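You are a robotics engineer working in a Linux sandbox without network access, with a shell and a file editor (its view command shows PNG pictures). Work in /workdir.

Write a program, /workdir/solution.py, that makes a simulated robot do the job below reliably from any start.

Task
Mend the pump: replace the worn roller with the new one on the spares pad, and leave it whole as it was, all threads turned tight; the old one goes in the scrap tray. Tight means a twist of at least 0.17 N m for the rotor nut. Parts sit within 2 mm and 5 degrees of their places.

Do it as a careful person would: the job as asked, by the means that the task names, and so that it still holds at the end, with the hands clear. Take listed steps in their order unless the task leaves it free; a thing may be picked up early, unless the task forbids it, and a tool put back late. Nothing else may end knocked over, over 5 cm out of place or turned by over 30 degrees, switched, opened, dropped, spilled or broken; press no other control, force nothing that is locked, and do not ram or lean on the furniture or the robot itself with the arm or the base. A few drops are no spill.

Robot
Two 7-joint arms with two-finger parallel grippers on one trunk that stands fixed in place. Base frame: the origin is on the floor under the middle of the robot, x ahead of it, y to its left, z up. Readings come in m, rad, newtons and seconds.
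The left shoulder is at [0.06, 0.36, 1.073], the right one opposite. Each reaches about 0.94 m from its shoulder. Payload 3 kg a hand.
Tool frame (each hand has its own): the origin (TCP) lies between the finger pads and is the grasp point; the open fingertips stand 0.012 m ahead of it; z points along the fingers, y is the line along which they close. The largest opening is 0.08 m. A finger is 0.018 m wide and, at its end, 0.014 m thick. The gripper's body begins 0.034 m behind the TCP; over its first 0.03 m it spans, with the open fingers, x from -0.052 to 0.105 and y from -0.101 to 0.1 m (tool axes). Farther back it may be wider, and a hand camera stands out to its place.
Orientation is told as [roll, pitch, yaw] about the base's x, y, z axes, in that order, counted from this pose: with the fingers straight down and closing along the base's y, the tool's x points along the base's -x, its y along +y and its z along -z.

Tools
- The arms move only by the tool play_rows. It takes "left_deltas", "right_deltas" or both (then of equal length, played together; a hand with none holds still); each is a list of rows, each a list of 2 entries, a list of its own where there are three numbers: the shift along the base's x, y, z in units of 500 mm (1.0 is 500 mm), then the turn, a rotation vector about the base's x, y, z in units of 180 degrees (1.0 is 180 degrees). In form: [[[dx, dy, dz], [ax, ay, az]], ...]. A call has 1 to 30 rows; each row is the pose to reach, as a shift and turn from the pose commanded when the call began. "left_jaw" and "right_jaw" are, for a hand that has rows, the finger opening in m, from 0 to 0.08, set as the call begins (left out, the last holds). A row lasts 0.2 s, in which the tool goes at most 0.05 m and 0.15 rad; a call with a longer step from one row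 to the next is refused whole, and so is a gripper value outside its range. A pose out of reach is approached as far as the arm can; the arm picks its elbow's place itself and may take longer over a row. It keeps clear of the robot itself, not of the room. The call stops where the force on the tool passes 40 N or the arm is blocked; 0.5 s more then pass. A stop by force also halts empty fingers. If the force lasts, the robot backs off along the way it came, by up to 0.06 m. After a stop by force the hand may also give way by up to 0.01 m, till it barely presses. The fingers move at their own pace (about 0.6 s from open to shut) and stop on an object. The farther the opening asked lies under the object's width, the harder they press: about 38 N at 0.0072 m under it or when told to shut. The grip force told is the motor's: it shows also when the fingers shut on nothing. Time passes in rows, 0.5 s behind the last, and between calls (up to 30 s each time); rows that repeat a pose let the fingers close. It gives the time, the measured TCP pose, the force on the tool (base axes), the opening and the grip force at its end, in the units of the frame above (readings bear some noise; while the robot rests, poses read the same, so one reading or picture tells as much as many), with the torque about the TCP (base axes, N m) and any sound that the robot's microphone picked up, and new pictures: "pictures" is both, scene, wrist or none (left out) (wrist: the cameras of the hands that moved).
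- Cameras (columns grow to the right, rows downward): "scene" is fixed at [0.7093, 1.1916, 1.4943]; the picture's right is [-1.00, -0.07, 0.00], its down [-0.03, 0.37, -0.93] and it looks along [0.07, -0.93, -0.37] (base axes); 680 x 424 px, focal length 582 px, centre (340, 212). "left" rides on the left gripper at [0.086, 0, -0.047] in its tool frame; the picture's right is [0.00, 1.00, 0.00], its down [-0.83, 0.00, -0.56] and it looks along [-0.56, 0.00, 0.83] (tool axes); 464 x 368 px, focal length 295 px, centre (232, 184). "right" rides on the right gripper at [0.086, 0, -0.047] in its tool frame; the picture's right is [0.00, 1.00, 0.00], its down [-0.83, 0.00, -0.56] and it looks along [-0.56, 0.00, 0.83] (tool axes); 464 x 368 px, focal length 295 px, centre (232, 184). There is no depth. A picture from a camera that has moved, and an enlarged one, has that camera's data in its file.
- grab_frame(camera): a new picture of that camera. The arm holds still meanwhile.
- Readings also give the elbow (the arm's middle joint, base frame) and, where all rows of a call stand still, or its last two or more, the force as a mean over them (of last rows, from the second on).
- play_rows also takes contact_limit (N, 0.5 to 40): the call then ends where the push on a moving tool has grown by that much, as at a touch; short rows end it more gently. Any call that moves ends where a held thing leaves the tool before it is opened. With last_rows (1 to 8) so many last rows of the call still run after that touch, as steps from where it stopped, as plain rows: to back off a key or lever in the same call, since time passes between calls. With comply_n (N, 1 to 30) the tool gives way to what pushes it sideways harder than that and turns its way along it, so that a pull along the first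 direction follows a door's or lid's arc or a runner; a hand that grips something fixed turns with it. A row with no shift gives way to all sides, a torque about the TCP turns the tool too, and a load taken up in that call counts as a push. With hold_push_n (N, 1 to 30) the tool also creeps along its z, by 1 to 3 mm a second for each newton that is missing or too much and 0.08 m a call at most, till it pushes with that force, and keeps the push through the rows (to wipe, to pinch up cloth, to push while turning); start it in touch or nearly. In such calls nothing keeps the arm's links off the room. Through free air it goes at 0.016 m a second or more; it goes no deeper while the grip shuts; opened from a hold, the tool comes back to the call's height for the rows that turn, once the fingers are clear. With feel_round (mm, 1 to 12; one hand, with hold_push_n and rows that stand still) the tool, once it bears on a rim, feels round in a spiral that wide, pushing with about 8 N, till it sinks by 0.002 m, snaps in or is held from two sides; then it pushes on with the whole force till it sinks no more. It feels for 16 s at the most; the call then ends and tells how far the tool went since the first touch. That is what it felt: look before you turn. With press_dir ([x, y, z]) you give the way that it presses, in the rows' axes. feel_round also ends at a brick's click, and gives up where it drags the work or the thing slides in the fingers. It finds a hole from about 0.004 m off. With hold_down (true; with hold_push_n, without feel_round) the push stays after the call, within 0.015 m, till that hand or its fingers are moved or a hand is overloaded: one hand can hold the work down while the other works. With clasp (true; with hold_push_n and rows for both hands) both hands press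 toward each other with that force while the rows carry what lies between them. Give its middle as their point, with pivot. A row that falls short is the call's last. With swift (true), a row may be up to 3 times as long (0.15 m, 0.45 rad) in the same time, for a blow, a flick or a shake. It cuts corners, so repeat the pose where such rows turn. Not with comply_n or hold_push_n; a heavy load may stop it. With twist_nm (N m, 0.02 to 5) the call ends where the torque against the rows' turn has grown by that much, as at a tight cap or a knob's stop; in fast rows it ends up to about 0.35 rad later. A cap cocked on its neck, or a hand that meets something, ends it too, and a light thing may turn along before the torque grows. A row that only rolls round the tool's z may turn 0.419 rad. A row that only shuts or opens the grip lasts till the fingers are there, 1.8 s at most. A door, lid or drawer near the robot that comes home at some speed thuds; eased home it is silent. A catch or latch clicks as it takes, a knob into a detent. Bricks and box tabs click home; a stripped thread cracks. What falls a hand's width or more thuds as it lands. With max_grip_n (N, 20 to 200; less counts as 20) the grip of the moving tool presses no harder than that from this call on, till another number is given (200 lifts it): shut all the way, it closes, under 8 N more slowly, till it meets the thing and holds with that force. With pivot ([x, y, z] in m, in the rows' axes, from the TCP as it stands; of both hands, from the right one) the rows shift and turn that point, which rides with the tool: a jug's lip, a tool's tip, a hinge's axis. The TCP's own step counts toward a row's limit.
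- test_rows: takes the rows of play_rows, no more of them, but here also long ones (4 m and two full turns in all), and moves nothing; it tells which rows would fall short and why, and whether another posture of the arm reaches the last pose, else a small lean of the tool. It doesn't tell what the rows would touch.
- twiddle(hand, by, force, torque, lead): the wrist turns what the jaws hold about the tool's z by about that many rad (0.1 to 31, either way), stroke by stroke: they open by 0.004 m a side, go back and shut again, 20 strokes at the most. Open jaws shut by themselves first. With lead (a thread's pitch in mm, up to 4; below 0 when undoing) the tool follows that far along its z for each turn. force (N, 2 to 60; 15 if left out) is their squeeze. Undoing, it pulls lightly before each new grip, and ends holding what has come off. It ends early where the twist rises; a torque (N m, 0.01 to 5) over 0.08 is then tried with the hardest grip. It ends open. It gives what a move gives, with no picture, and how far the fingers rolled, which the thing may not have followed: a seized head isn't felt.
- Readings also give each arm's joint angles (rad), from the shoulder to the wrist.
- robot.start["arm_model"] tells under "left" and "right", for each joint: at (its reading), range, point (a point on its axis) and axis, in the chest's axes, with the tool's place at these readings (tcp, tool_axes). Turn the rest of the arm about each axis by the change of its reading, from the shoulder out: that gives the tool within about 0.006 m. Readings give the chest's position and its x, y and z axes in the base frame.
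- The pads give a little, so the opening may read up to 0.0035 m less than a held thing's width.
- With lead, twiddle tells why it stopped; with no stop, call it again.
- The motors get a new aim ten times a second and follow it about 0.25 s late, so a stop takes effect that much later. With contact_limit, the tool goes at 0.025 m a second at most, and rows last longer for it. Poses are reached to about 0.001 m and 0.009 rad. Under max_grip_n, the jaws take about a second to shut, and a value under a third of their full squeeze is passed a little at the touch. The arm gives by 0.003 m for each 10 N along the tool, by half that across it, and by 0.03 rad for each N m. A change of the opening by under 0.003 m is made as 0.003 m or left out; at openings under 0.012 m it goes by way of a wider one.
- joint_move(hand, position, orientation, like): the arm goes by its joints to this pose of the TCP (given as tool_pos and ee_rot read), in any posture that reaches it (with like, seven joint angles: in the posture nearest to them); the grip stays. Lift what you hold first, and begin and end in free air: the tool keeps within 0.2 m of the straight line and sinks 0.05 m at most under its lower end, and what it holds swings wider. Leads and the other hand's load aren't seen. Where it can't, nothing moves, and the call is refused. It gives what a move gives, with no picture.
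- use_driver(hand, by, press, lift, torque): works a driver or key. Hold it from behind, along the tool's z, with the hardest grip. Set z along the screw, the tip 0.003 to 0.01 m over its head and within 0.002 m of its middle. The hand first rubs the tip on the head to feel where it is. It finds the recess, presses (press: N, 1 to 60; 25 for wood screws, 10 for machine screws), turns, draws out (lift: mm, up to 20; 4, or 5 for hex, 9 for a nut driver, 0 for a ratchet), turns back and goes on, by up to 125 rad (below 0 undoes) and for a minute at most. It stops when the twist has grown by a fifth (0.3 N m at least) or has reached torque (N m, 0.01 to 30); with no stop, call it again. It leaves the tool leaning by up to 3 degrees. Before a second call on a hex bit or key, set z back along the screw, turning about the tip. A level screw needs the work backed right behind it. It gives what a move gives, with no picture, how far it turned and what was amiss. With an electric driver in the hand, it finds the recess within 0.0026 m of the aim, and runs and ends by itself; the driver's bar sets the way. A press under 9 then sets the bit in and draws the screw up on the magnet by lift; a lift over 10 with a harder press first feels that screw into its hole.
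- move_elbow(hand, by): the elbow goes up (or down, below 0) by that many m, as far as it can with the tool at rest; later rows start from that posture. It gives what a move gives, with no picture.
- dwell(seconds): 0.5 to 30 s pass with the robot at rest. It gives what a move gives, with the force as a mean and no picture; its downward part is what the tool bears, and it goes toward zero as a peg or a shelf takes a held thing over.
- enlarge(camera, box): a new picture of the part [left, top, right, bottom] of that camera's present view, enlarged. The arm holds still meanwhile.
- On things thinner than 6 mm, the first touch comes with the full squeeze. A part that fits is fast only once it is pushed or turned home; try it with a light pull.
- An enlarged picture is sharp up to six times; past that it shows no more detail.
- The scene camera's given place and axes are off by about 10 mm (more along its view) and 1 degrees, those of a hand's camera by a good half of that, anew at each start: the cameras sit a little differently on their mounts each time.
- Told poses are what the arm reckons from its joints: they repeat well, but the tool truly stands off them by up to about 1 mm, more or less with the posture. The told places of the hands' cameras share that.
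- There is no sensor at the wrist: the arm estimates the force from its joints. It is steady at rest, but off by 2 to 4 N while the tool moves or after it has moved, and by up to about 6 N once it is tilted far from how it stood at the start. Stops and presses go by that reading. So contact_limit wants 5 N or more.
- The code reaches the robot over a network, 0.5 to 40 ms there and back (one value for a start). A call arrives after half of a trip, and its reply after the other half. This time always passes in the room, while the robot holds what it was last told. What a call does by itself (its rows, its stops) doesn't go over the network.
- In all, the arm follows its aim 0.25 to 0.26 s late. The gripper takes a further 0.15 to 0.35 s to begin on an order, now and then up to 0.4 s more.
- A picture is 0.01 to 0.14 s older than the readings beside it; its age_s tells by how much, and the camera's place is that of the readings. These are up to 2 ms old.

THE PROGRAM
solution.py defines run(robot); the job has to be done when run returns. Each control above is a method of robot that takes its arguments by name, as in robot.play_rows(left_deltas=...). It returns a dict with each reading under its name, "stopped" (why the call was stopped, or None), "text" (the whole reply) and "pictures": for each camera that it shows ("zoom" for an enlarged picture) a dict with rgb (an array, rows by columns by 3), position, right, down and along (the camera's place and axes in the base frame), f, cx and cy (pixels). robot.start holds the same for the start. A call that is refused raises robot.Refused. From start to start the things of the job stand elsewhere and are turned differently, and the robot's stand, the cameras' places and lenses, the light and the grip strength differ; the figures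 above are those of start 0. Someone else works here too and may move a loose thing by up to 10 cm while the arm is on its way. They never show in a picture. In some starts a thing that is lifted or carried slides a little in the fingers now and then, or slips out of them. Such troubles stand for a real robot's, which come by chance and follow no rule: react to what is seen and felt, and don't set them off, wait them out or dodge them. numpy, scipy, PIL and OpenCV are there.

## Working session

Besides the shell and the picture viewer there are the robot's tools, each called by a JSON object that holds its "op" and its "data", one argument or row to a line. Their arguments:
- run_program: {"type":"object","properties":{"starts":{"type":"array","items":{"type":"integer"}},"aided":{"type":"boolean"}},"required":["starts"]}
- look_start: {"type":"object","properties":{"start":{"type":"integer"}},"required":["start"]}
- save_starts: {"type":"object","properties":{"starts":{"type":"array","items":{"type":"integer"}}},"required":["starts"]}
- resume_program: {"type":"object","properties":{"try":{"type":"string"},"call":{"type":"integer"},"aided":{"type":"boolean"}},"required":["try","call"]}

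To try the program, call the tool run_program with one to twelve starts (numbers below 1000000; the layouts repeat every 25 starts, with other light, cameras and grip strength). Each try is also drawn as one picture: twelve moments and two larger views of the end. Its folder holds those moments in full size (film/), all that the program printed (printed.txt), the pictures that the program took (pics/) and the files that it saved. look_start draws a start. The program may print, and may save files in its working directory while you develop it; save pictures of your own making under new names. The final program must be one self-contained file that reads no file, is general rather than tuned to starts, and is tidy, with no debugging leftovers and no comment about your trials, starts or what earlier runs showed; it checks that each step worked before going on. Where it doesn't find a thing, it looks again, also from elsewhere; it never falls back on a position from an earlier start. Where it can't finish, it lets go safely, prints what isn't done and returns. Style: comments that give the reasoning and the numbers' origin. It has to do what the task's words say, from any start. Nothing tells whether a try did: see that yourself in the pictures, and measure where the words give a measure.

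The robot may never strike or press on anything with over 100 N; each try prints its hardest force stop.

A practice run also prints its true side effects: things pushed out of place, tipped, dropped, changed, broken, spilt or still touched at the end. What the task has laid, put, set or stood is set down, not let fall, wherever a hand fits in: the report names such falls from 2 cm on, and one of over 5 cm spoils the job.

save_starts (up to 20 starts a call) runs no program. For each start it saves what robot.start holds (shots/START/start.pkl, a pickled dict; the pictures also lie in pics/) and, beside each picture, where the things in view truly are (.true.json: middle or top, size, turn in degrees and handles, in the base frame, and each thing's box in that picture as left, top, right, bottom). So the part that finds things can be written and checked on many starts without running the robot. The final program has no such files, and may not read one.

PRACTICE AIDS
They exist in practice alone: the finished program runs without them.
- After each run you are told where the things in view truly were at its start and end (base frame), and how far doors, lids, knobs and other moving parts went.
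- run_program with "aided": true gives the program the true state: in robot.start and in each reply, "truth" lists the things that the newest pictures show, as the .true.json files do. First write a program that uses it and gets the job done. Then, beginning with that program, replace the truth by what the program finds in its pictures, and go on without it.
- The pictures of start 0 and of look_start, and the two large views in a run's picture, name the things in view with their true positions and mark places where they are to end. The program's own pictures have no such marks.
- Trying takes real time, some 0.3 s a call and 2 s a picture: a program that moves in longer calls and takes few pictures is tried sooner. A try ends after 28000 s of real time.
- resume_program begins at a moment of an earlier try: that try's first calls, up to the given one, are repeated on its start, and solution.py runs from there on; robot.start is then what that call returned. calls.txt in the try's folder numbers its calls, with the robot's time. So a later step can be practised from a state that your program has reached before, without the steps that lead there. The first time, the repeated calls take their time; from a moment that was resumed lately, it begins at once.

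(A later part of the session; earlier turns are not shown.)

```bash
cd /workdir; sed -n 330,700p dev/sol.py
```

```text
    def mask(self, colour):
        """How well each pixel has this colour, from 0 to 1. The blur against noise grows with the enlargement."""
        if colour not in self.masks:
            red, green, blue = cv2.split(np.log(blur(self.balanced, np.sqrt(self.f / 300)) + 0.05))
            self.masks[colour] = np.min([ramp(np.minimum(value - low, high - value), -0.05, 0.05) for value, (low, high)
                                         in zip((red - green, green - blue, (red + green + blue) / 3), colour)], axis=0)
        return self.masks[colour]

    def pose(self):
        shift, turn = np.split(self.camera.mount, 2)
        return self.told_place + self.told_axes.apply(shift), (self.told_axes * Rotation.from_rotvec(turn)).as_matrix()

    def project(self, points):
        """The pixels at which these points show."""
        place, axes = self.pose()
        local = (points - place) @ axes
        return self.centre + self.f * local[..., :2] / np.maximum(local[..., 2:], 1e-3)

    def on_level(self, pixels, z):
        """The places at height z that these pixels show."""
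        place, axes = self.pose()
        rays = np.c_[(pixels - self.centre) / self.f, np.ones(len(pixels))] @ axes.T
        return place[:2] + rays[:, :2] * (z - place[2]) / rays[:, 2:]

    def from_above(self, image, grid, z):
        """The image laid onto the map, as it would be if all that it shows were at height z."""
        place, axes = self.pose()
        lens = np.array([[self.f, 0, self.centre[0]], [0, self.f, self.centre[1]], [0, 0, 1]])
        plane = np.column_stack([(0, grid.cell, 0), (grid.cell, 0, 0), np.r_[grid.corner, z] - place])
        return cv2.warpPerspective(image[:self.clear_rows], lens @ axes.T @ plane, grid.shape[::-1],
                                   flags=cv2.INTER_LINEAR | cv2.WARP_INVERSE_MAP)

    def covers(self, grid, z, margin):
        """Which cells of the map this view shows, with a margin to its border."""
        seen = self.from_above(np.ones_like(self.grey), grid, z)
        return cv2.erode(seen, grid.disc(margin)) > 0.99


def grain(view, grid, z):
    """The fine pattern of a view laid onto the map, with shading taken out and the contrast made even."""
    flat = view.from_above(view.grey, grid, z)
    fine = blur(flat, 0.8) - blur(flat, 3)
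    return view.covers(grid, z, 0.005) * fine / np.sqrt(blur(fine ** 2, 5) + 1e-4)


def match_patches(first, second, reach, half=16):
    """Pairs of cells at which two maps show the same patch, at most `reach` cells apart.

    A match counts if it correlates well and falls off along both axes (a bare edge does not); a parabola through the
    peak then gives its place to a fraction of a cell.
    """
    found, wide = [], half + reach
    for row in range(wide, first.shape[0] - wide, 24):
        for col in range(wide, first.shape[1] - wide, 24):
            patch = np.s_[row - half:row + half, col - half:col + half]
            if not (first[patch].all() and second[patch].all()):
                continue
            window = second[row - wide:row + wide, col - wide:col + wide]
            fit = cv2.matchTemplate(window, first[patch], cv2.TM_CCOEFF_NORMED)
            _, best, _, (j, i) = cv2.minMaxLoc(fit)
            if best < 0.55 or not (0 < i < 2 * reach and 0 < j < 2 * reach):
                continue
            before, after = np.array([fit[i - 1, j], fit[i, j - 1]]), np.array([fit[i + 1, j], fit[i, j + 1]])
            sharpness = 2 * best - before - after
            if sharpness.min() > 0.04:
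                found.append([(row, col), (row + i - reach, col + j - reach) + (after - before) / (2 * sharpness)])
    return np.reshape(found, (-1, 2, 2))


def calibrate(views, grid, bench):
    """Find the camera's true mount from views of the bench. Returns whether enough of the bench was matched.

    A spot of the bench's grain has to come out at one place from every view, and views with the hand turned and at
    different heights make each of the mount's six errors show. The search narrows from 30 mm, which the told mount may
    be off by between two views, to 4 mm.
    """
    camera = views[0].camera
    for reach in (30, 20, 4):
        pairs = []
        for (a, grain_a), (b, grain_b) in combinations([(view, grain(view, grid, bench)) for view in views], 2):
            places = np.insert(grid.place(match_patches(grain_a, grain_b, reach)), 2, bench, axis=2)
            pairs.append((a, a.project(places[:, 0]), b, b.project(places[:, 1])))
        # A pair of views with much overlap must not outvote the others.
        weights = np.concatenate([np.full((len(in_a), 1), np.sqrt(4 / (len(in_a) + 12))) for _, in_a, _, _ in pairs])

        def misfit(mount):
            camera.mount = mount
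            gaps = np.concatenate([a.on_level(in_a, bench) - b.on_level(in_b, bench) for a, in_a, b, in_b in pairs])
            # Gaps over 0.5 mm count less and less (things off the bench's plane); 0.006 is the mount's stated error.
            return np.r_[(weights * np.arcsinh(gaps / 0.0005)).ravel(), mount / 0.006]

        camera.mount = least_squares(misfit, camera.mount, x_scale=0.01, method="lm").x
    return len(weights) > 150


def bare_bench(views, grid, z):
    """Where the bench is free: there two views show the same grain, to within a cell; on anything higher they part."""
    agreement = np.zeros(grid.shape, np.float32)
    for a, b in combinations([grain(view, grid, z) for view in views], 2):
        energy = np.sqrt((blur(a * a, 4) + 0.05) * (blur(b * b, 4) + 0.05))
        for shift in ((0, 0), (0, 1), (1, 0), (0, -1), (-1, 0)):
            agreement = np.maximum(agreement, blur(a * np.roll(b, shift, (0, 1)), 4) / energy)
    bare = cv2.morphologyEx(np.uint8(blur(agreement, 2) > 0.62), cv2.MORPH_CLOSE, grid.disc(0.004))
    return cv2.morphologyEx(bare, cv2.MORPH_OPEN, grid.disc(0.012)) > 0


def mean_over_views(views, grid, z, score):
    """A score for each cell, from the views that show it. The added 0.5 makes a single view count for less."""
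    seen = [view.covers(grid, z, 0.012) for view in views]
    return np.sum([covered * score(view) for view, covered in zip(views, seen)], axis=0) / (np.sum(seen, axis=0) + 0.5)


def coloured_patch(views, grid, z, colour):
    """The largest patch of a colour, filled out over what stands on it or is printed on it."""
    share = mean_over_views(views, grid, z, lambda view: view.from_above(view.mask(colour), grid, z))
    mask = cv2.morphologyEx(np.uint8(share > 0.4), cv2.MORPH_OPEN, grid.disc(0.004))
    outlines, _ = cv2.findContours(mask, cv2.RETR_EXTERNAL, cv2.CHAIN_APPROX_SIMPLE)
    largest = sorted(map(cv2.convexHull, outlines), key=cv2.contourArea)[-1:]
    return cv2.drawContours(0 * mask, largest, -1, 1, cv2.FILLED) > 0


def likeness(views, grid, part, foot):
    """How much each cell looks like the part with its underside at height `foot`."""
    level, face, *around = part.blob

    def score(view):
        # A sound roller has the bench's hue, so there the brightness has to tell them apart.
        image = view.from_above(view.mask(part.colour) * (1 + view.grey * (part.colour is PALE)), grid, foot + level)
        return grid.ring_mean(image, *face) - np.max([grid.ring_mean(image, *ring) for ring in around], axis=0)

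    return mean_over_views(views, grid, foot + level, score)


def novelty(earlier, grid, z):
    """Where something of a roller's size has turned up. `earlier` maps each view to one from the same pose.

    This finds a pale roller on its side, which looks too much like the bench. Broad changes, as of shadows, are taken
    out, and so are changes that go on well beyond a roller's length.
    """
    def score(view):
        change = view.from_above(view.colour, grid, z) - earlier[view].from_above(earlier[view].colour, grid, z)
        change = np.linalg.norm(blur(change, 0.7) - blur(change, 8), axis=2)
        change = change / (change + 0.15)
        return grid.ring_mean(change, 0, 0.01) - grid.ring_mean(change, 0.024, 0.032)

    return mean_over_views(list(earlier), grid, z, score)


def pump_likeness(views, grid, z):
    """How much each cell looks like the pump's axis: the blue plate at height z, inside the dark track 2 cm lower."""
    total = 0
    for view in views:
        blue = view.mask(BLUE)
        dark = ramp(-blur(view.grey, 1), 0.1, 0.4) * (1 - blue)
        total += (grid.ring_mean(view.from_above(blue, grid, z), 0, 0.032)
                  * grid.ring_mean(view.from_above(dark, grid, z - 0.02), 0.046, 0.06))
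    return total / len(views)


def contrast(view, part, places, turns, gap, offset=0.0):
    """Lay the part's outline into a view at many poses, and compare the picture `gap` to either side of it.

    Gives, for each pose and each piece of the outline: the step in colour across it, whether one side has the part's
    own colour, and its apparent length (zero if it faces away). `offset` moves the comparison sideways off the edge.
    """
    eye, axes = view.pose()
    turns, places = np.float32(axes.T @ turns).swapaxes(0, 1), np.float32((places - eye) @ axes).T[..., None, None]
    rims = np.float32(part.rims.T)
    points, along = np.tensordot(turns, rims[0:3], 1) + places, np.tensordot(turns, rims[3:6], 1)
    facing = [np.sum(np.tensordot(turns, normal[:, 1], 1) * points[:, :, 1], axis=0) <= 0
              for normal in (rims[6:9], rims[9:12])]
    # Square to both the edge and the line of sight.
    across = np.array([points[i - 2] * along[i - 1] - points[i - 1] * along[i - 2] for i in range(3)])
    length = np.sqrt(np.sum(across ** 2, axis=0)) + 1e-9
    # Blurred in step with the gap, so that a pose that is only near the truth already feels the edge.
    gap_in_pixels = gap * view.f / np.linalg.norm(places[:, 0])
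    image = blur(np.dstack([view.colour, view.mask(part.colour)]), max(0.7, 0.6 * gap_in_pixels))
    sides = []
    for shift in (offset - gap, offset + gap):
        x, y, z = (points + across * ((rims[12] + float(shift)) / length)).reshape(3, len(length), -1)
        pixels = (float(centre) + value * (view.f / z) for centre, value in zip(view.centre, (x, y)))
        seen = cv2.remap(image, *pixels, cv2.INTER_LINEAR, borderValue=(np.nan,) * 4)
        sides.append(seen.reshape(*length.shape, 4).mean(axis=1))
    step = np.sqrt((sides[1] - sides[0]) ** 2 @ np.float32((1, 1, 1, 0.25)))
    shown = (facing[0] | facing[1]) * length[:, 1] / np.linalg.norm(points[:, :, 1], axis=0)
    return np.nan_to_num([step, np.maximum(sides[0][..., 3], sides[1][..., 3]), shown])


class Fit(NamedTuple):
    """A fitted pose. `match` (0 to 1) tells whether the part is there at all; `evidence` tells rival poses apart."""

    match: float
    evidence: float
    place: np.ndarray
    attitude: Rotation


def fit(views, part, place, attitude, doubts):
    """The pose near a guess at which the part's outline lies best on the edges in the views.

    `doubts` are how far the guess may be off along the base's axes and about the part's own; zero holds one fixed. Many
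    poses are scattered over that range, and the best breed twelve ever closer generations, which takes a doubt of 16 mm
    to under 0.2 mm. The seed is fixed so that the same pictures give the same answer.
    """
    random = np.random.default_rng(0)
    spread = np.diag(doubts)[np.flatnonzero(doubts)]
    pivot = part.rims[..., 2].mean() * UP
    size = np.abs(part.rims[..., :3] - pivot).max()

    def posed(guesses):
        changes = guesses @ spread
        turns = (attitude * Rotation.from_rotvec(changes[:, 3:])).as_matrix()
        return place + attitude.apply(pivot) + changes[:, :3] - turns @ pivot, turns

    def contrasts(*arguments):
        return np.concatenate([contrast(view, part, *arguments) for view in views], axis=2)

    guesses = random.uniform(-1, 1, (700 * len(spread), len(spread)))
    extent = np.max(spread * (1, 1, 1, size, size, size))
    for scatter in len(guesses) ** (-1 / len(spread)) * 0.75 ** np.arange(12):
        step, own, length = contrasts(*posed(guesses), np.clip(scatter * extent, 0.00025 * len(views), size / 10))
        # The step saturates, so that a few hard edges can't outvote many soft ones; a piece without one costs 0.3; and
        # a piece that borders on the part's colour counts threefold.
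        ranking = np.argsort(-np.sum(length * (own + 0.5) * (step / (step + 0.15) - 0.3), axis=1))
        best = guesses[ranking[:len(guesses) // 100 + 10]]
        parents, first, second = random.choice(best, (3, 100 * len(spread)))
        children = random.normal(parents, scatter / 2) + random.uniform(0, 0.8, (len(parents), 1)) * (first - second)
        guesses = np.r_[best, children]
    places, turns = posed(best[:5].mean(axis=0, keepdims=True))
    # For the verdict, a piece lies on an edge if the step there (over 1.8 pixels a side) is a fifth greater than just
    # inside and outside it. In each view, a third of those pieces has to border on the part's colour.
    gap = max(0.0003, 1.8 * np.linalg.norm(place - views[0].told_place) / views[0].f)
    step, own, length = contrasts(places, turns, gap)
    inside, outside = (contrasts(places, turns, gap, offset * gap)[0] for offset in (-3, 3))
    sharp = length * (step > 1.2 * np.maximum(inside, outside) + 0.01)
    coloured = np.reshape(sharp * (own > 0.3), (len(views), -1)).sum(axis=1) * len(views)
    match = min(sharp.sum(), 3 * coloured.min()) / length.sum()
    # Its hue alone says little, so at least half of the body has to be pale as well.
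    if part.colour is PALE:
        body = places[0] + (pivot + 0.6 * (part.rims[..., :3] - pivot)) @ turns[0].T
        for view in views:
            pale = cv2.remap(view.mask(PALE), np.float32(view.project(body)), None, cv2.INTER_LINEAR)
            match = min(match, 2 * pale.mean())
    return Fit(match, np.sum(length * (step / (step + 0.15) - 0.3)), places[0], Rotation.from_matrix(turns[0]))


# ---------------------------------------------------------------- one arm

class Hand:
    """One arm: its readings, its reach, its moves and its camera."""

    def __init__(self, robot, name):
        self.robot, self.name, self.reading = robot, name, robot.start
        self.side = 1 if name == "left" else -1
        model = robot.start["arm_model"][name]
        self.shoulder = np.add(robot.start["chest position"], model["point"][0])
        self.rest = self.shoulder + (0.39, self.side * 0.09, 0.15)  # high, and out of the other arm's way
        self.roll_sign = np.sign(model["axis"][6][2])  # from the last joint's angle to a turn about the vertical
        self.roll_range = np.sort(self.roll_sign * np.array(model["range"][6]))
        self.aim = self.attitude  # the attitude last asked for
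        self.camera = Camera()
        self.trued = False  # whether the camera has been checked against the hand's own axis
        self.holding = None
        self.heard = ""
        self.whole_view = self.whole_attitude = self.whole_tcp = None  # the last whole picture and its pose

    def read(self, what):
        return np.array(self.reading[f"{self.name}_{what}"])

    @property
    def tcp(self):
        return self.read("tool_pos")

    @property
    def attitude(self):
        return Rotation.from_euler("xyz", self.read("ee_rot"))

    @property
    def yaw(self):
        return lean_and_yaw(self.attitude)[1]

    @property
    def wrist_roll(self):
        return self.roll_sign * self.read("joint angles")[6]

    @property
    def wound_up(self):
        """Whether the arm has left its plain posture (elbow up, wrist bent down), on which the estimates below rest.

        In that posture the joints that turn the links about their own axes stay under about 1 rad.
        """
        joints = self.read("joint angles")
        return abs(joints[[0, 2, 4]]).max() > 1.4 or joints[5] < 0.1

    def spare_reach(self, points, attitudes=about_z(0)):
        """How much farther the arm could stretch with the hand at these poses; below zero they are out of reach."""
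        along, across = np.split(attitudes.inv().apply(points - self.shoulder)[..., ::-1], [1], axis=-1)
        return ARM_LENGTH - np.hypot(along[..., 0] + HAND_LENGTH, np.linalg.norm(across, axis=-1) - WRIST_OFFSET)

    def wrist_for(self, points, attitudes):
        """About the three angles that the wrist takes at these poses: the forearm's twist, the bend and the roll."""
        x, y, z = (points + attitudes.apply(UP * HAND_LENGTH) - self.shoulder).T
        # A straight-line stand-in for the elbow's triangle: the forearm is steeper for a nearer or lower wrist.
        slope = 0.4 + 3 * self.spare_reach(points, attitudes) - 1.8 * z
        forearm = Rotation.from_euler("ZY", np.stack([np.arctan2(y, x), -np.arctan2(1, slope)], axis=-1))
        twist, bend, roll = (forearm.inv() * attitudes).as_euler("ZYZ").T
        return twist, bend, self.roll_range.mean() + wrap(roll - self.roll_range.mean())

    def reaches(self, points, attitudes):
        """Whether the arm takes these poses easily. Near a straight wrist (no bend) it would have to swing about."""
        twist, bend, roll = self.wrist_for(points, attitudes)
        low, high = self.roll_range + (0.35, -0.35)  # the estimate of the roll is good to about that
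        easy = (abs(twist) < 1.8) & (bend > 0.4) & (low < roll) & (roll < high)
        return easy & (self.spare_reach(points, attitudes) > 0.002)

    def within_reach(self, point, attitude):
        """The attitude, leant toward the shoulder as little as will bring the point into reach."""
        axis = np.cross(point - self.shoulder, UP)
        for lean in np.arange(0, 0.9, 0.01):
            leant = Rotation.from_rotvec(lean * axis / np.linalg.norm(axis)) * attitude
            if self.spare_reach(point, leant) > 0:
                return leant
        raise Mishap("a place is out of the arm's reach")

    def play(self, rows, jaw=None, **options):
        """Play rows of (shift, rotation vector), and watch the load. Returns why the call stopped, if it did."""
        options[f"{self.name}_deltas"] = [[list(shift / 0.5), list(turn / np.pi)] for shift, turn in rows]
        if jaw is not None:
            options[f"{self.name}_jaw"] = jaw
        self.reading = self.robot.play_rows(**options)
        self.heard += str(self.reading.get("heard"))
        stopped = self.reading["stopped"] or ""
        # The pads give by 3.5 mm at most; a much smaller opening means that the fingers are empty.
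        if self.holding and ("left the tool" in stopped or self.read("finger_gap") < self.holding.width - 0.008):
            raise Slipped(f"the {self.holding.name} slipped out of the fingers")
        return stopped

    def go(self, point, attitude, step, **options):
        """Go straight to a pose (no attitude: the last one) in rows of at most `step`. Returns what stopped it."""
        self.aim = self.aim if attitude is None else attitude
        end = self.within_reach(point, self.aim)
        end_lean, end_yaw = lean_and_yaw(end)
        twist, _, roll = self.wrist_for(point, end)
        for _ in range(8):
            lean, yaw = lean_and_yaw(self.attitude)
            # The wrist has less than a full turn, so the hand turns the way round that leaves it in its range. A small
            # correction always takes the short way.
            winding = twist + roll - self.roll_sign * self.read("joint angles")[[4, 6]].sum()
            winding *= (end * self.attitude.inv()).magnitude() > 0.3
            shift, tip, turn = point - self.tcp, end_lean - lean, winding + wrap(end_yaw - yaw - winding)
            # A row may turn 0.15 rad, and a call may have 30 rows.
            count = 1 + int(max(np.linalg.norm(shift) / step, (abs(turn) + np.linalg.norm(tip)) / 0.14))
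            rows = []
            for share in np.arange(1, min(count, 30) + 1) / count:
                between = Rotation.from_rotvec(lean + share * tip) * about_z(yaw + share * turn)
                rows.append((share * shift, (between * self.attitude.inv()).as_rotvec()))
            stopped = self.play(rows, **options)
            if stopped or len(rows) == count:
                return stopped
        return "the arm makes no headway"

    def move(self, point, attitude=None, jaw=None, **options):
        """Go through free air: at 0.2 m/s, or half as fast with a load."""
        stopped = self.go(point, attitude, 0.02 if self.holding else 0.04, jaw=jaw, **options)
        if stopped:
            raise Bumped(stopped)

    def settle(self, point, attitude=None):
        """Come to a pose as exactly as the arm can. It lands within about 1 mm, and a repeat mostly halves that."""
        for _ in range(3):
            self.move(point, attitude, contact_limit=12)
```

```bash
cd /workdir; sed -n 700,1060p dev/sol.py
```

```text
            self.move(point, attitude, contact_limit=12)
            if np.linalg.norm(self.tcp - point) < 0.0005:
                break
        if np.linalg.norm(self.tcp - point) > 0.002 or (self.attitude * self.aim.inv()).magnitude() > 0.06:
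            raise Bumped("the arm fell short of its pose")

    def feel_to(self, point, force=7):
        """Creep toward a point until something is touched, and tell whether it was. The force errs by up to 6 N."""
        return bool(self.go(point, None, 0.0015, contact_limit=force))

    def shift(self, rise, count=1, **options):
        """Move straight up (or down) in so many rows."""
        return self.play([(UP * rise * (i + 1) / count, 0 * UP) for i in range(count)], **options)

    def press(self, force, **options):
        """Push along the fingers with this force for 1.6 s."""
        self.shift(0, 8, hold_push_n=force, **options)

    def set_jaws(self, opening):
        self.shift(0, 2, jaw=opening)

    def roll(self, angle, rise, step=0.4, **options):
        """Turn about the vertical while rising evenly. A row that only rolls may turn 0.419 rad."""
        count = 1 + int(abs(angle) / step)
        rows = [(UP * rise * share, UP * angle * share) for share in np.arange(1, count + 1) / count]
        stopped = self.play(rows, **options)
        self.aim = about_z(self.yaw)
        return stopped

    def look(self):
        """A whole picture from the hand's camera."""
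        self.whole_view = View(self.robot.grab_frame(camera=self.name)["pictures"][self.name], self.camera)
        self.whole_attitude, self.whole_tcp = self.attitude, self.tcp
        return self.whole_view

    def look_at(self, point, radius):
        """An enlarged picture of what lies within the radius of a point, at up to the six times that are sharp.

        The camera rides with the hand, so the last whole picture tells where the point shows now.
        """
        point = self.whole_tcp + (self.whole_attitude * self.attitude.inv()).apply(point - self.tcp)
        view = self.whole_view
        size = np.array(view.rgb.shape[1::-1])
        share = np.clip(2 * view.f * radius / np.linalg.norm(point - view.told_place) / size[1], 1 / 6, 0.9)
        corner = np.clip(view.project(point) - share * size / 2, 0, (1 - share) * size)
        box = [int(edge) for edge in (*corner, *(corner + share * size))]
        return View(self.robot.enlarge(camera=self.name, box=box)["pictures"]["zoom"], self.camera)


def hand_outline(width):
    """Points on the underside of the upright hand, from its TCP, with the fingers open for this width.

    The spans are those of the gripper's description; the tapers of the fingers and the camera are measured on it.
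    """
    body = [(x, y, z) for x, z in ((-0.04, 0.034), (-0.02, 0.034), (0, 0.034), (0.02, 0.034), (0.036, 0.034),
                                   (0.051, 0.043)) for y in np.linspace(-0.101, 0.101, 15)]
    camera = [(x, y, z) for x, z in ((-0.055, 0.035), (-0.07, 0.036), (-0.085, 0.044), (-0.099, 0.052), (-0.118, 0.09))
              for y in (-0.03, -0.01, 0.01, 0.03)]
    wrist = [0.055 * towards(angle) + z * UP for angle in np.arange(8) * np.pi / 4 for z in np.linspace(0.08, 0.24, 5)]
    finger = ((-0.004, -FINGERTIP), (0.005, -FINGERTIP), (0.014, -FINGERTIP), (0.02, 0.01), (0.026, 0.025))
    fingers = [(x, side * ((width + JAW_MARGIN) / 2 + y), z)
               for x in (-0.009, 0, 0.009) for side in (1, -1) for y, z in finger]
    return np.array(body + camera + wrist + fingers)


# ---------------------------------------------------------------- the job

YAWS = np.radians(np.arange(-180, 180, 10))
# Views of a hand's half of the bench: (ahead of the pump, out to the hand's side, height, the hand's turn). Two low
# ones half a turn apart fix the camera's shift against the hand's axis; the others fix its turn and cover the bench.
SURVEY = [(-0.09, 0.30, 0.26, 0), (-0.03, 0.32, 0.11, -2.35), (-0.03, 0.32, 0.11, 0.8), (-0.03, 0.26, 0.21, 1.2),
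          (-0.03, 0.26, 0.21, -1.2), (-0.03, 0.26, 0.21, 0), (0.0, 0.14, 0.28, 0), (-0.11, 0.08, 0.26, 0)]


class Job:
    """The pump, its parts and the bench as they are known, and the steps of the repair."""

    def __init__(self, robot):
        self.robot = robot
        self.hands = [Hand(robot, "left"), Hand(robot, "right")]
        self.hand = self.grip = None  # the hand at work (the other rests), and how it holds its part
        self.pump_hand = None  # the hand that last measured the pump: its errors cancel only if it does the fitting
        self.strays = []  # parts that fell, stuck or are in the way, to be parked (the last first) before the job goes on
        self.cleared = []  # parts that have been moved out of the way
        self.lost = None  # a part whose place is not known
        self.bench = USUAL_BENCH
        # Grip heights keep the fingertips off what lies below: the guard's top, the plate under the nut, the plate's
        # own face round its hub, and the track beside a roller.
        self.guard = Part("guard", KNOB_RIMS, radius=0.063, height=0.104, seat=0.050, entry=TRACK_TOP,
                          diameter=0.028, grip_height=0.097, colour=BLACK, blob=(0.093, (0, 0.011), (0.026, 0.032)))
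        self.nut = Part("rotor nut", NUT_RIMS, radius=0.0125, height=0.014, seat=0.107, entry=SHAFT_TOP, tumbles=True,
                        diameter=0.025, grip_height=0.014, colour=BRASS, blob=(0.012, (0.005, 0.011), (0.017, 0.023)))
        self.plate = Part("rotor plate", PLATE_RIMS, radius=0.041, height=0.016, seat=0.091, entry=SHAFT_TOP,
                          diameter=0.026, grip_height=0.019, colour=BLUE, blob=(0.005, (0, 0.026), (0.044, 0.052)),
                          keyed=True)
        roller = dict(rims=ROLLER_RIMS, radius=0.0105, height=0.028, seat=0.063, entry=PIN_TOP, tumbles=True,
                      diameter=0.021, grip_height=0.027, reversible=True)
        self.worn = Part("worn roller", colour=BROWN, blob=(0.018, (0, 0.009), (0.022, 0.028)), **roller)
        self.new = Part("new roller", colour=PALE, blob=(0.029, (0.005, 0.009), (0, 0.002), (0.012, 0.017)), **roller)
        self.rotor = Part("rotor", ROTOR_RIMS, radius=0.039, height=0.034, seat=0.063, keyed=True,
                          colour=PALE, blob=(0.008, (0, 0.032), (0.046, 0.058)))
        self.parts = [self.guard, self.nut, self.plate, self.worn, self.new]
        self.fitted = [self.worn, self.plate, self.nut, self.guard]
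        self.engaged = THREAD_TURNS  # how many turns the nut is on its thread
        self.bumps = []  # poses at which the hand met something
        self.missed_at = np.zeros(3)  # where the last look before a grip last failed
        self.origin = self.first_views = None  # the pump's place and the views of the first look round
        self.grid = self.places = None  # the map's cells; its layers follow, see map_bench
        self.tray = self.pad = self.table = self.bare = self.surroundings = None

    # ------------------------------------------------------------ getting about

    def at(self, place, height):
        """The point at this height above the bench."""
        return np.r_[place[:2], self.bench + height]

    def use(self, hand):
        """Change to this hand; the other goes to its rest, so that the two never meet."""
        if self.hand not in (None, hand):
            self.withdraw(self.hand)
        self.hand = hand

    def pump_hands(self):
        """The hands that reach over the pump with 1 cm to spare, or else the one that comes nearest to that."""
        spare = [hand.spare_reach(self.at(self.rotor.place, 0.16)) for hand in self.hands]
        return [hand for hand, reach in zip(self.hands, spare) if reach >= min(max(spare), 0.01)]

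    def choose_hand(self, place, hands=None):
        """Work with the hand that reaches a place best. Where both do, the one at work stays."""
        point = self.at(place, 0.06)
        self.use(max(hands or self.hands,
                     key=lambda hand: min(hand.spare_reach(point), 0.02) + 0.005 * (hand is self.hand)))

    def withdraw(self, hand):
        """Take a hand up over everything and back to its rest, and into the plain posture if it has left that."""
        hand.move(np.r_[hand.tcp[:2], max(hand.tcp[2], self.bench + 0.2)])
        hand.move(hand.rest, about_z(0), jaw=None if hand.holding else 0.08)
        if hand.wound_up:
            print("UNWIND", hand.read("joint angles"))  #DEV
            with suppress(self.robot.Refused):
                hand.reading = self.robot.joint_move(hand=hand.name, position=list(hand.rest), orientation=[0, 0, 0],
                                                     like=list(self.robot.start[f"{hand.name}_joint angles"]))

    def safe_level(self):
        """The lowest height of the TCP at which the hand and its load pass everything by 14 mm."""
        held = self.hand.holding
        tallest = max([self.bench + SHAFT_TOP + (self.lost.height if self.lost else 0)]
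                      + [part.top for part in self.parts if part is not held])
        hanging = held.grip_height + (0 if self.grip.straight else held.radius / 2) if held else 0
        return tallest + 0.014 + max(hanging, FINGERTIP + 0.005)

    def rise(self):
        """Go straight up to the safe level, if the hand is under it."""
        if self.hand.tcp[2] < self.safe_level() - 0.003:
            self.hand.move(np.r_[self.hand.tcp[:2], self.safe_level()])

    def travel(self, point, attitude, jaw=None):
        """Go up, across and, ready for a touch, down."""
        self.rise()
        if self.hand.wound_up:
            self.withdraw(self.hand)
        self.hand.move(np.r_[point[:2], max(point[2], self.safe_level())], attitude, jaw)
        if distance(self.hand.tcp, point) > 0.02:
            raise Bumped("the arm fell short of its pose")
        if point[2] < self.safe_level():
            self.hand.move(point, contact_limit=12)

    def look_from(self, point, yaw=0.0):
        self.travel(point, about_z(yaw), jaw=0.08)
        return self.hand.look()

    # ------------------------------------------------------------ the first look round

    def find_pump(self):
        """Find the pump roughly in the first pictures, or else in others from farther out."""
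        grid = Grid((0.7, 0), (0.7, 1.3), 0.004)  # all that the arms reach in front of the robot
        level = self.bench + self.plate.seat
        views = [View(self.robot.start["pictures"][hand.name], hand.camera) for hand in self.hands]
        for aside in (0.2, 0.4, None):
            for view in views:
                view.camera.balance([view])
            score = pump_likeness(views, grid, level)
            # The score is a product of two shares, each of which is well over a quarter at the pump.
            if score.max() > 0.07:
                return self.place_pump(grid.peak(score), 0.0)
            if aside is None:
                raise Stuck("the pump is not in sight")
            for hand in self.hands:
                hand.move(self.at((0.58, hand.side * aside), 0.35), about_z(0))
            views = [hand.look() for hand in self.hands]

    def place_pump(self, middle, yaw):
        """Note the pump's axis and the rotor's turn, and with them the places of all fitted parts."""
        self.rotor.place, self.rotor.attitude = self.at(middle, self.rotor.seat), about_z(yaw)
        for part in self.fitted:
            part.place, part.attitude = self.seat_of(part), self.rotor.attitude

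    def pins(self):
        """The feet of the rotor's pins, the worn roller's first."""
        return self.rotor.place + self.rotor.attitude.apply(PINS)

    def seat_of(self, part):
        """Where the part's underside belongs in the pump. The nut stands higher by the turns that it is undone."""
        if part in (self.worn, self.new):
            return self.at(self.pins()[0], part.seat)
        return self.at(self.rotor.place, part.seat + (part is self.nut) * (THREAD_TURNS - self.engaged) * PITCH)

    def look_round(self, hand):
        self.use(hand)
        return [self.look_from(self.at(self.origin + (ahead, hand.side * aside, 0), height), hand.side * yaw)
                for ahead, aside, height, yaw in SURVEY]

    def survey(self):
        """Find the pump, calibrate the cameras, map the bench, feel its height and choose where to park the parts."""
        self.find_pump()
        self.origin = pump = self.rotor.place
        # The hand that is nearer to the pump looks last, and so is there to begin.
        self.hands.sort(key=lambda hand: hand.spare_reach(pump))
        self.hand = self.hands[1]
        self.first_views = {hand: self.look_round(hand) for hand in self.hands}
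        for hand, views in self.first_views.items():
            hand.camera.balance(views)

        def calibrate_both():
            for hand, views in self.first_views.items():
                if not calibrate(views, Grid(pump + (0, hand.side * 0.22, 0), (0.42, 0.52), 0.001), self.bench):
                    raise Stuck(f"the {hand.name} camera shows too little of the bench to be calibrated")

        calibrate_both()
        views, near = sum(self.first_views.values(), []), Grid(pump, (0.2, 0.2), 0.002)
        self.place_pump(near.peak(pump_likeness(views, near, self.bench + self.plate.seat + 0.005)), 0.0)
        self.map_bench(views)
        self.measure_pump(true_up=False)
        # The knob's top gives the bench's height to a fraction of a millimetre, which sharpens the calibration too.
        self.bench = self.gauge(self.guard, 0.025) - self.guard.seat - self.guard.height
        calibrate_both()
        self.place_pump(self.rotor.place, 0.0)
        # The new roller is only spotted now, to keep the parked parts away from it. It is examined when it is needed.
        self.new.place = next(iter(self.candidates(self.new, views, {})), self.at(pump, 0))
        for part in (self.guard, self.plate, self.nut):
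            grip = Grip(UP * (part.height / 2 - part.grip_height), about_z(0))
            part.spot, _ = self.plan_rest(part, grip, *self.plan_parking(part))

    def map_bench(self, views):
        """Mark the tray, the pad, the bare bench, and the table: the stretch of bench that is safe to work over.

        Beyond the table, except toward the robot, something may stand, such as the leaning leaflet. It is taken to rise
        as steeply as that does (1.4 to 1) from the table's border.
        """
        self.grid = grid = Grid(self.rotor.place + (0.03, 0, 0), (0.56, 1.1), 0.0012)
        self.places = grid.places()
        self.tray = coloured_patch(views, grid, self.bench + 0.6 * TRAY_RIM, RED)
        self.pad = coloured_patch(views, grid, self.bench + PAD_TOP, GREEN)
        bare = bare_bench(views, grid, self.bench)
        known = bare | self.tray | self.pad | (np.abs(self.places - self.rotor.place[:2]).max(axis=2) < 0.1)
        self.table = grid.room(~(cv2.morphologyEx(np.uint8(known), cv2.MORPH_CLOSE, grid.disc(0.025)) > 0)) > 0.012
        self.bare = bare & self.table
        behind = self.places[..., 0] > self.rotor.place[0] - 0.08
        self.surroundings = 1.4 * np.maximum(grid.room(self.table) - 0.006, 0) * behind

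    def find_tray(self):
        """Look at the tray from close by until it is where it was expected: someone may move it."""
        for _ in range(4):
            if self.tray.any():
                middle = self.tray_middle()
                self.choose_hand(middle)
                views = [self.look_from(self.at(middle + (-0.06, self.hand.side * aside, 0), 0.22))
                         for aside in (0, 0.06)]
            else:
                middle, views = None, self.look_round(self.hands[0]) + self.look_round(self.hands[1])
            self.tray = coloured_patch(views, self.grid, self.bench + 0.6 * TRAY_RIM, RED)
            self.tray &= self.tray.sum() * self.grid.cell ** 2 > 0.002  # a fifth of its 0.09 x 0.11 m
            if middle is not None and self.tray.any() and distance(middle, self.tray_middle()) < 0.015:
                return
        raise Stuck("the scrap tray is not to be found")

    def tray_middle(self):
        return self.at(np.mean(self.places[self.tray], axis=0), TRAY_FLOOR)

    def in_tray(self, part):
        return self.grid.read(self.grid.room(~self.tray), part.middle) > 0.008

    # ------------------------------------------------------------ room for the hand

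    def heights(self, without, planned=False):
        """A map of how high things stand on the bench, without one part; `planned` adds the parts' parking spots."""
        tray = self.tray * np.where(self.grid.room(~self.tray) < 0.008, TRAY_RIM, TRAY_FLOOR)
        squared = about_z(wrap(self.rotor.yaw, THIRD)).as_matrix()[:2, :2]
        along, across = np.moveaxis((self.places - self.rotor.place[:2]) @ squared, 2, 0)
        radii, angles = np.hypot(along, across), abs(np.arctan2(across, along))
        # The pump: its base, the rotor's disc, the hose barbs, the track (open in front), the tube with its flared
        # ends, the shaft and the pins.
        shapes = [((abs(along) < 0.075) & (abs(across) < 0.075), self.guard.seat), (radii < 0.06, self.rotor.seat),
                  ((abs(along + 0.08) < 0.011) & (abs(abs(across) - 0.043) < 0.008), 0.04),
                  ((abs(radii - 0.049) < 0.005) & (angles < 2.05), TRACK_TOP),
                  ((abs(radii - np.interp(angles, (2.1, 2.5), (0.041, 0.049))) < 0.003) & (angles < 2.5), TUBE_TOP),
                  (radii < 0.0055, SHAFT_TOP)]
        shapes += [(distance(self.places, pin) < radius, PIN_TOP)
                   for pin, radius in zip(self.pins(), (0.003, self.new.radius, self.new.radius))]
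        for part in self.parts:
            if part is not without:
                radius = max(part.radius, distance(part.place, part.middle) + 0.5 * part.radius)
                shapes.append((distance(self.places, part.middle) < radius, part.top - self.bench))
                if planned and part.spot is not None:
                    shapes.append((distance(self.places, part.spot) < part.radius, part.height + PAD_TOP))
        return np.max([self.surroundings, tray, self.pad * PAD_TOP] + [inside * top for inside, top in shapes], axis=0)

    def best_pose(self, hand, part, costs, *poses, width=None):
        """The index of the cheapest choice whose poses the arm reaches with the hand clear, also when stood off.

        Each of `poses` holds a point and an attitude for every choice. Under 2 mm of clearance rules a choice out.
        Under 16 mm costs extra, as does a pose like one that met something.
        """
        for points, attitudes in poses:
            costs = np.where(hand.reaches(points, attitudes), costs, np.inf)
            for point, attitude in self.bumps:
                alike = abs((attitude.inv() * attitudes).as_matrix()[:, 1, 1]) > 0.8
                costs += 0.6 * (alike & (np.linalg.norm(points - point, axis=1) < 0.06))
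        heights, outline = self.heights(part), hand_outline(part.width if width is None else width)
        outline = np.r_[outline, outline + UP * STAND_OFF]
        maps = [(self.bench + self.grid.swell(heights, margin), price)
                for margin, price in ((0.002, np.inf), (0.005, 0.2), (0.009, 0.1), (0.016, 0.1))]
        least, best = np.inf, None
        # Clearance only adds to the cost, so the dearer choices need no check once a cheap one is found.
        for batch in np.array_split(np.argsort(costs), 1 + len(costs) // 1000):
            if costs[batch].min(initial=np.inf) >= least:
                break
            hands = np.hstack([points[batch, None] + outline @ attitudes[batch].inv().as_matrix()
                               for points, attitudes in poses])
            totals = costs[batch]
            for tops, price in maps:
                totals[(hands[..., 2] < self.grid.read(tops, hands) + 0.0005).any(axis=1)] += price
            if totals.min() < least:
                least, best = totals.min(), batch[totals.argmin()]
        if best is None:
            raise Crowded(part)
        print(f"P {part.name}", *(f"{np.round(p[best], 3)} {np.round(a[best].as_euler('ZYX', degrees=True))}" for p, a in poses), f"cost {costs[best]:.2f} {least:.2f}")  #DEV
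        return best

    def plan_grip(self, hand, part):
        """The TCP and attitude at which to take a loose part, from along its axis if there is room for that.

        The fingers close across the axis, but the hand may slant about their line: so a part that lies on its side or
        stands beside the pump can be taken too, and set down upright elsewhere. Costs are in radians of slant.
        """
        slant = 180 if part.tumbles else 90 if part.keyed and not part.face_down else 35
        slants, spins = ([90], (90, -90)) if part.endwise else (np.arange(-slant, slant + 1, 5), [0])
        headings = np.pi / 6 + np.arange(6) * np.pi / 3 if part.face_down else YAWS - part.yaw
        depths = PAD_MIDDLE + np.arange(4) * 0.0017  # in a tight place, the very fingertips will do
        yaws, slants, spins, backs = pairings(headings, np.radians(slants), np.radians(spins), depths)
        # A face-down plate is taken at a corner and the opposite side, which puts the pads 7 mm toward that corner.
        if part.face_down:
            pads = PINS[abs(towards(yaws + np.pi / 2) @ PINS.T).argmax(axis=1)] / 4 + 0.005 * UP
        elif part.endwise:
            pads = UP * part.height / 2
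        else:
            pads = np.outer(part.grip_height - PAD_MIDDLE + 0.005 * part.keyed * abs(np.sin(slants)), UP)
        attitudes = part.attitude * Rotation.from_euler("ZYZ", np.c_[yaws, slants + np.pi * part.face_down, spins])
        wrists = attitudes.apply(UP)
        points = part.place + part.attitude.apply(pads) + backs[:, None] * wrists
        # Any slant means a second grip later, and the hand may lean 60 degrees at most.
```

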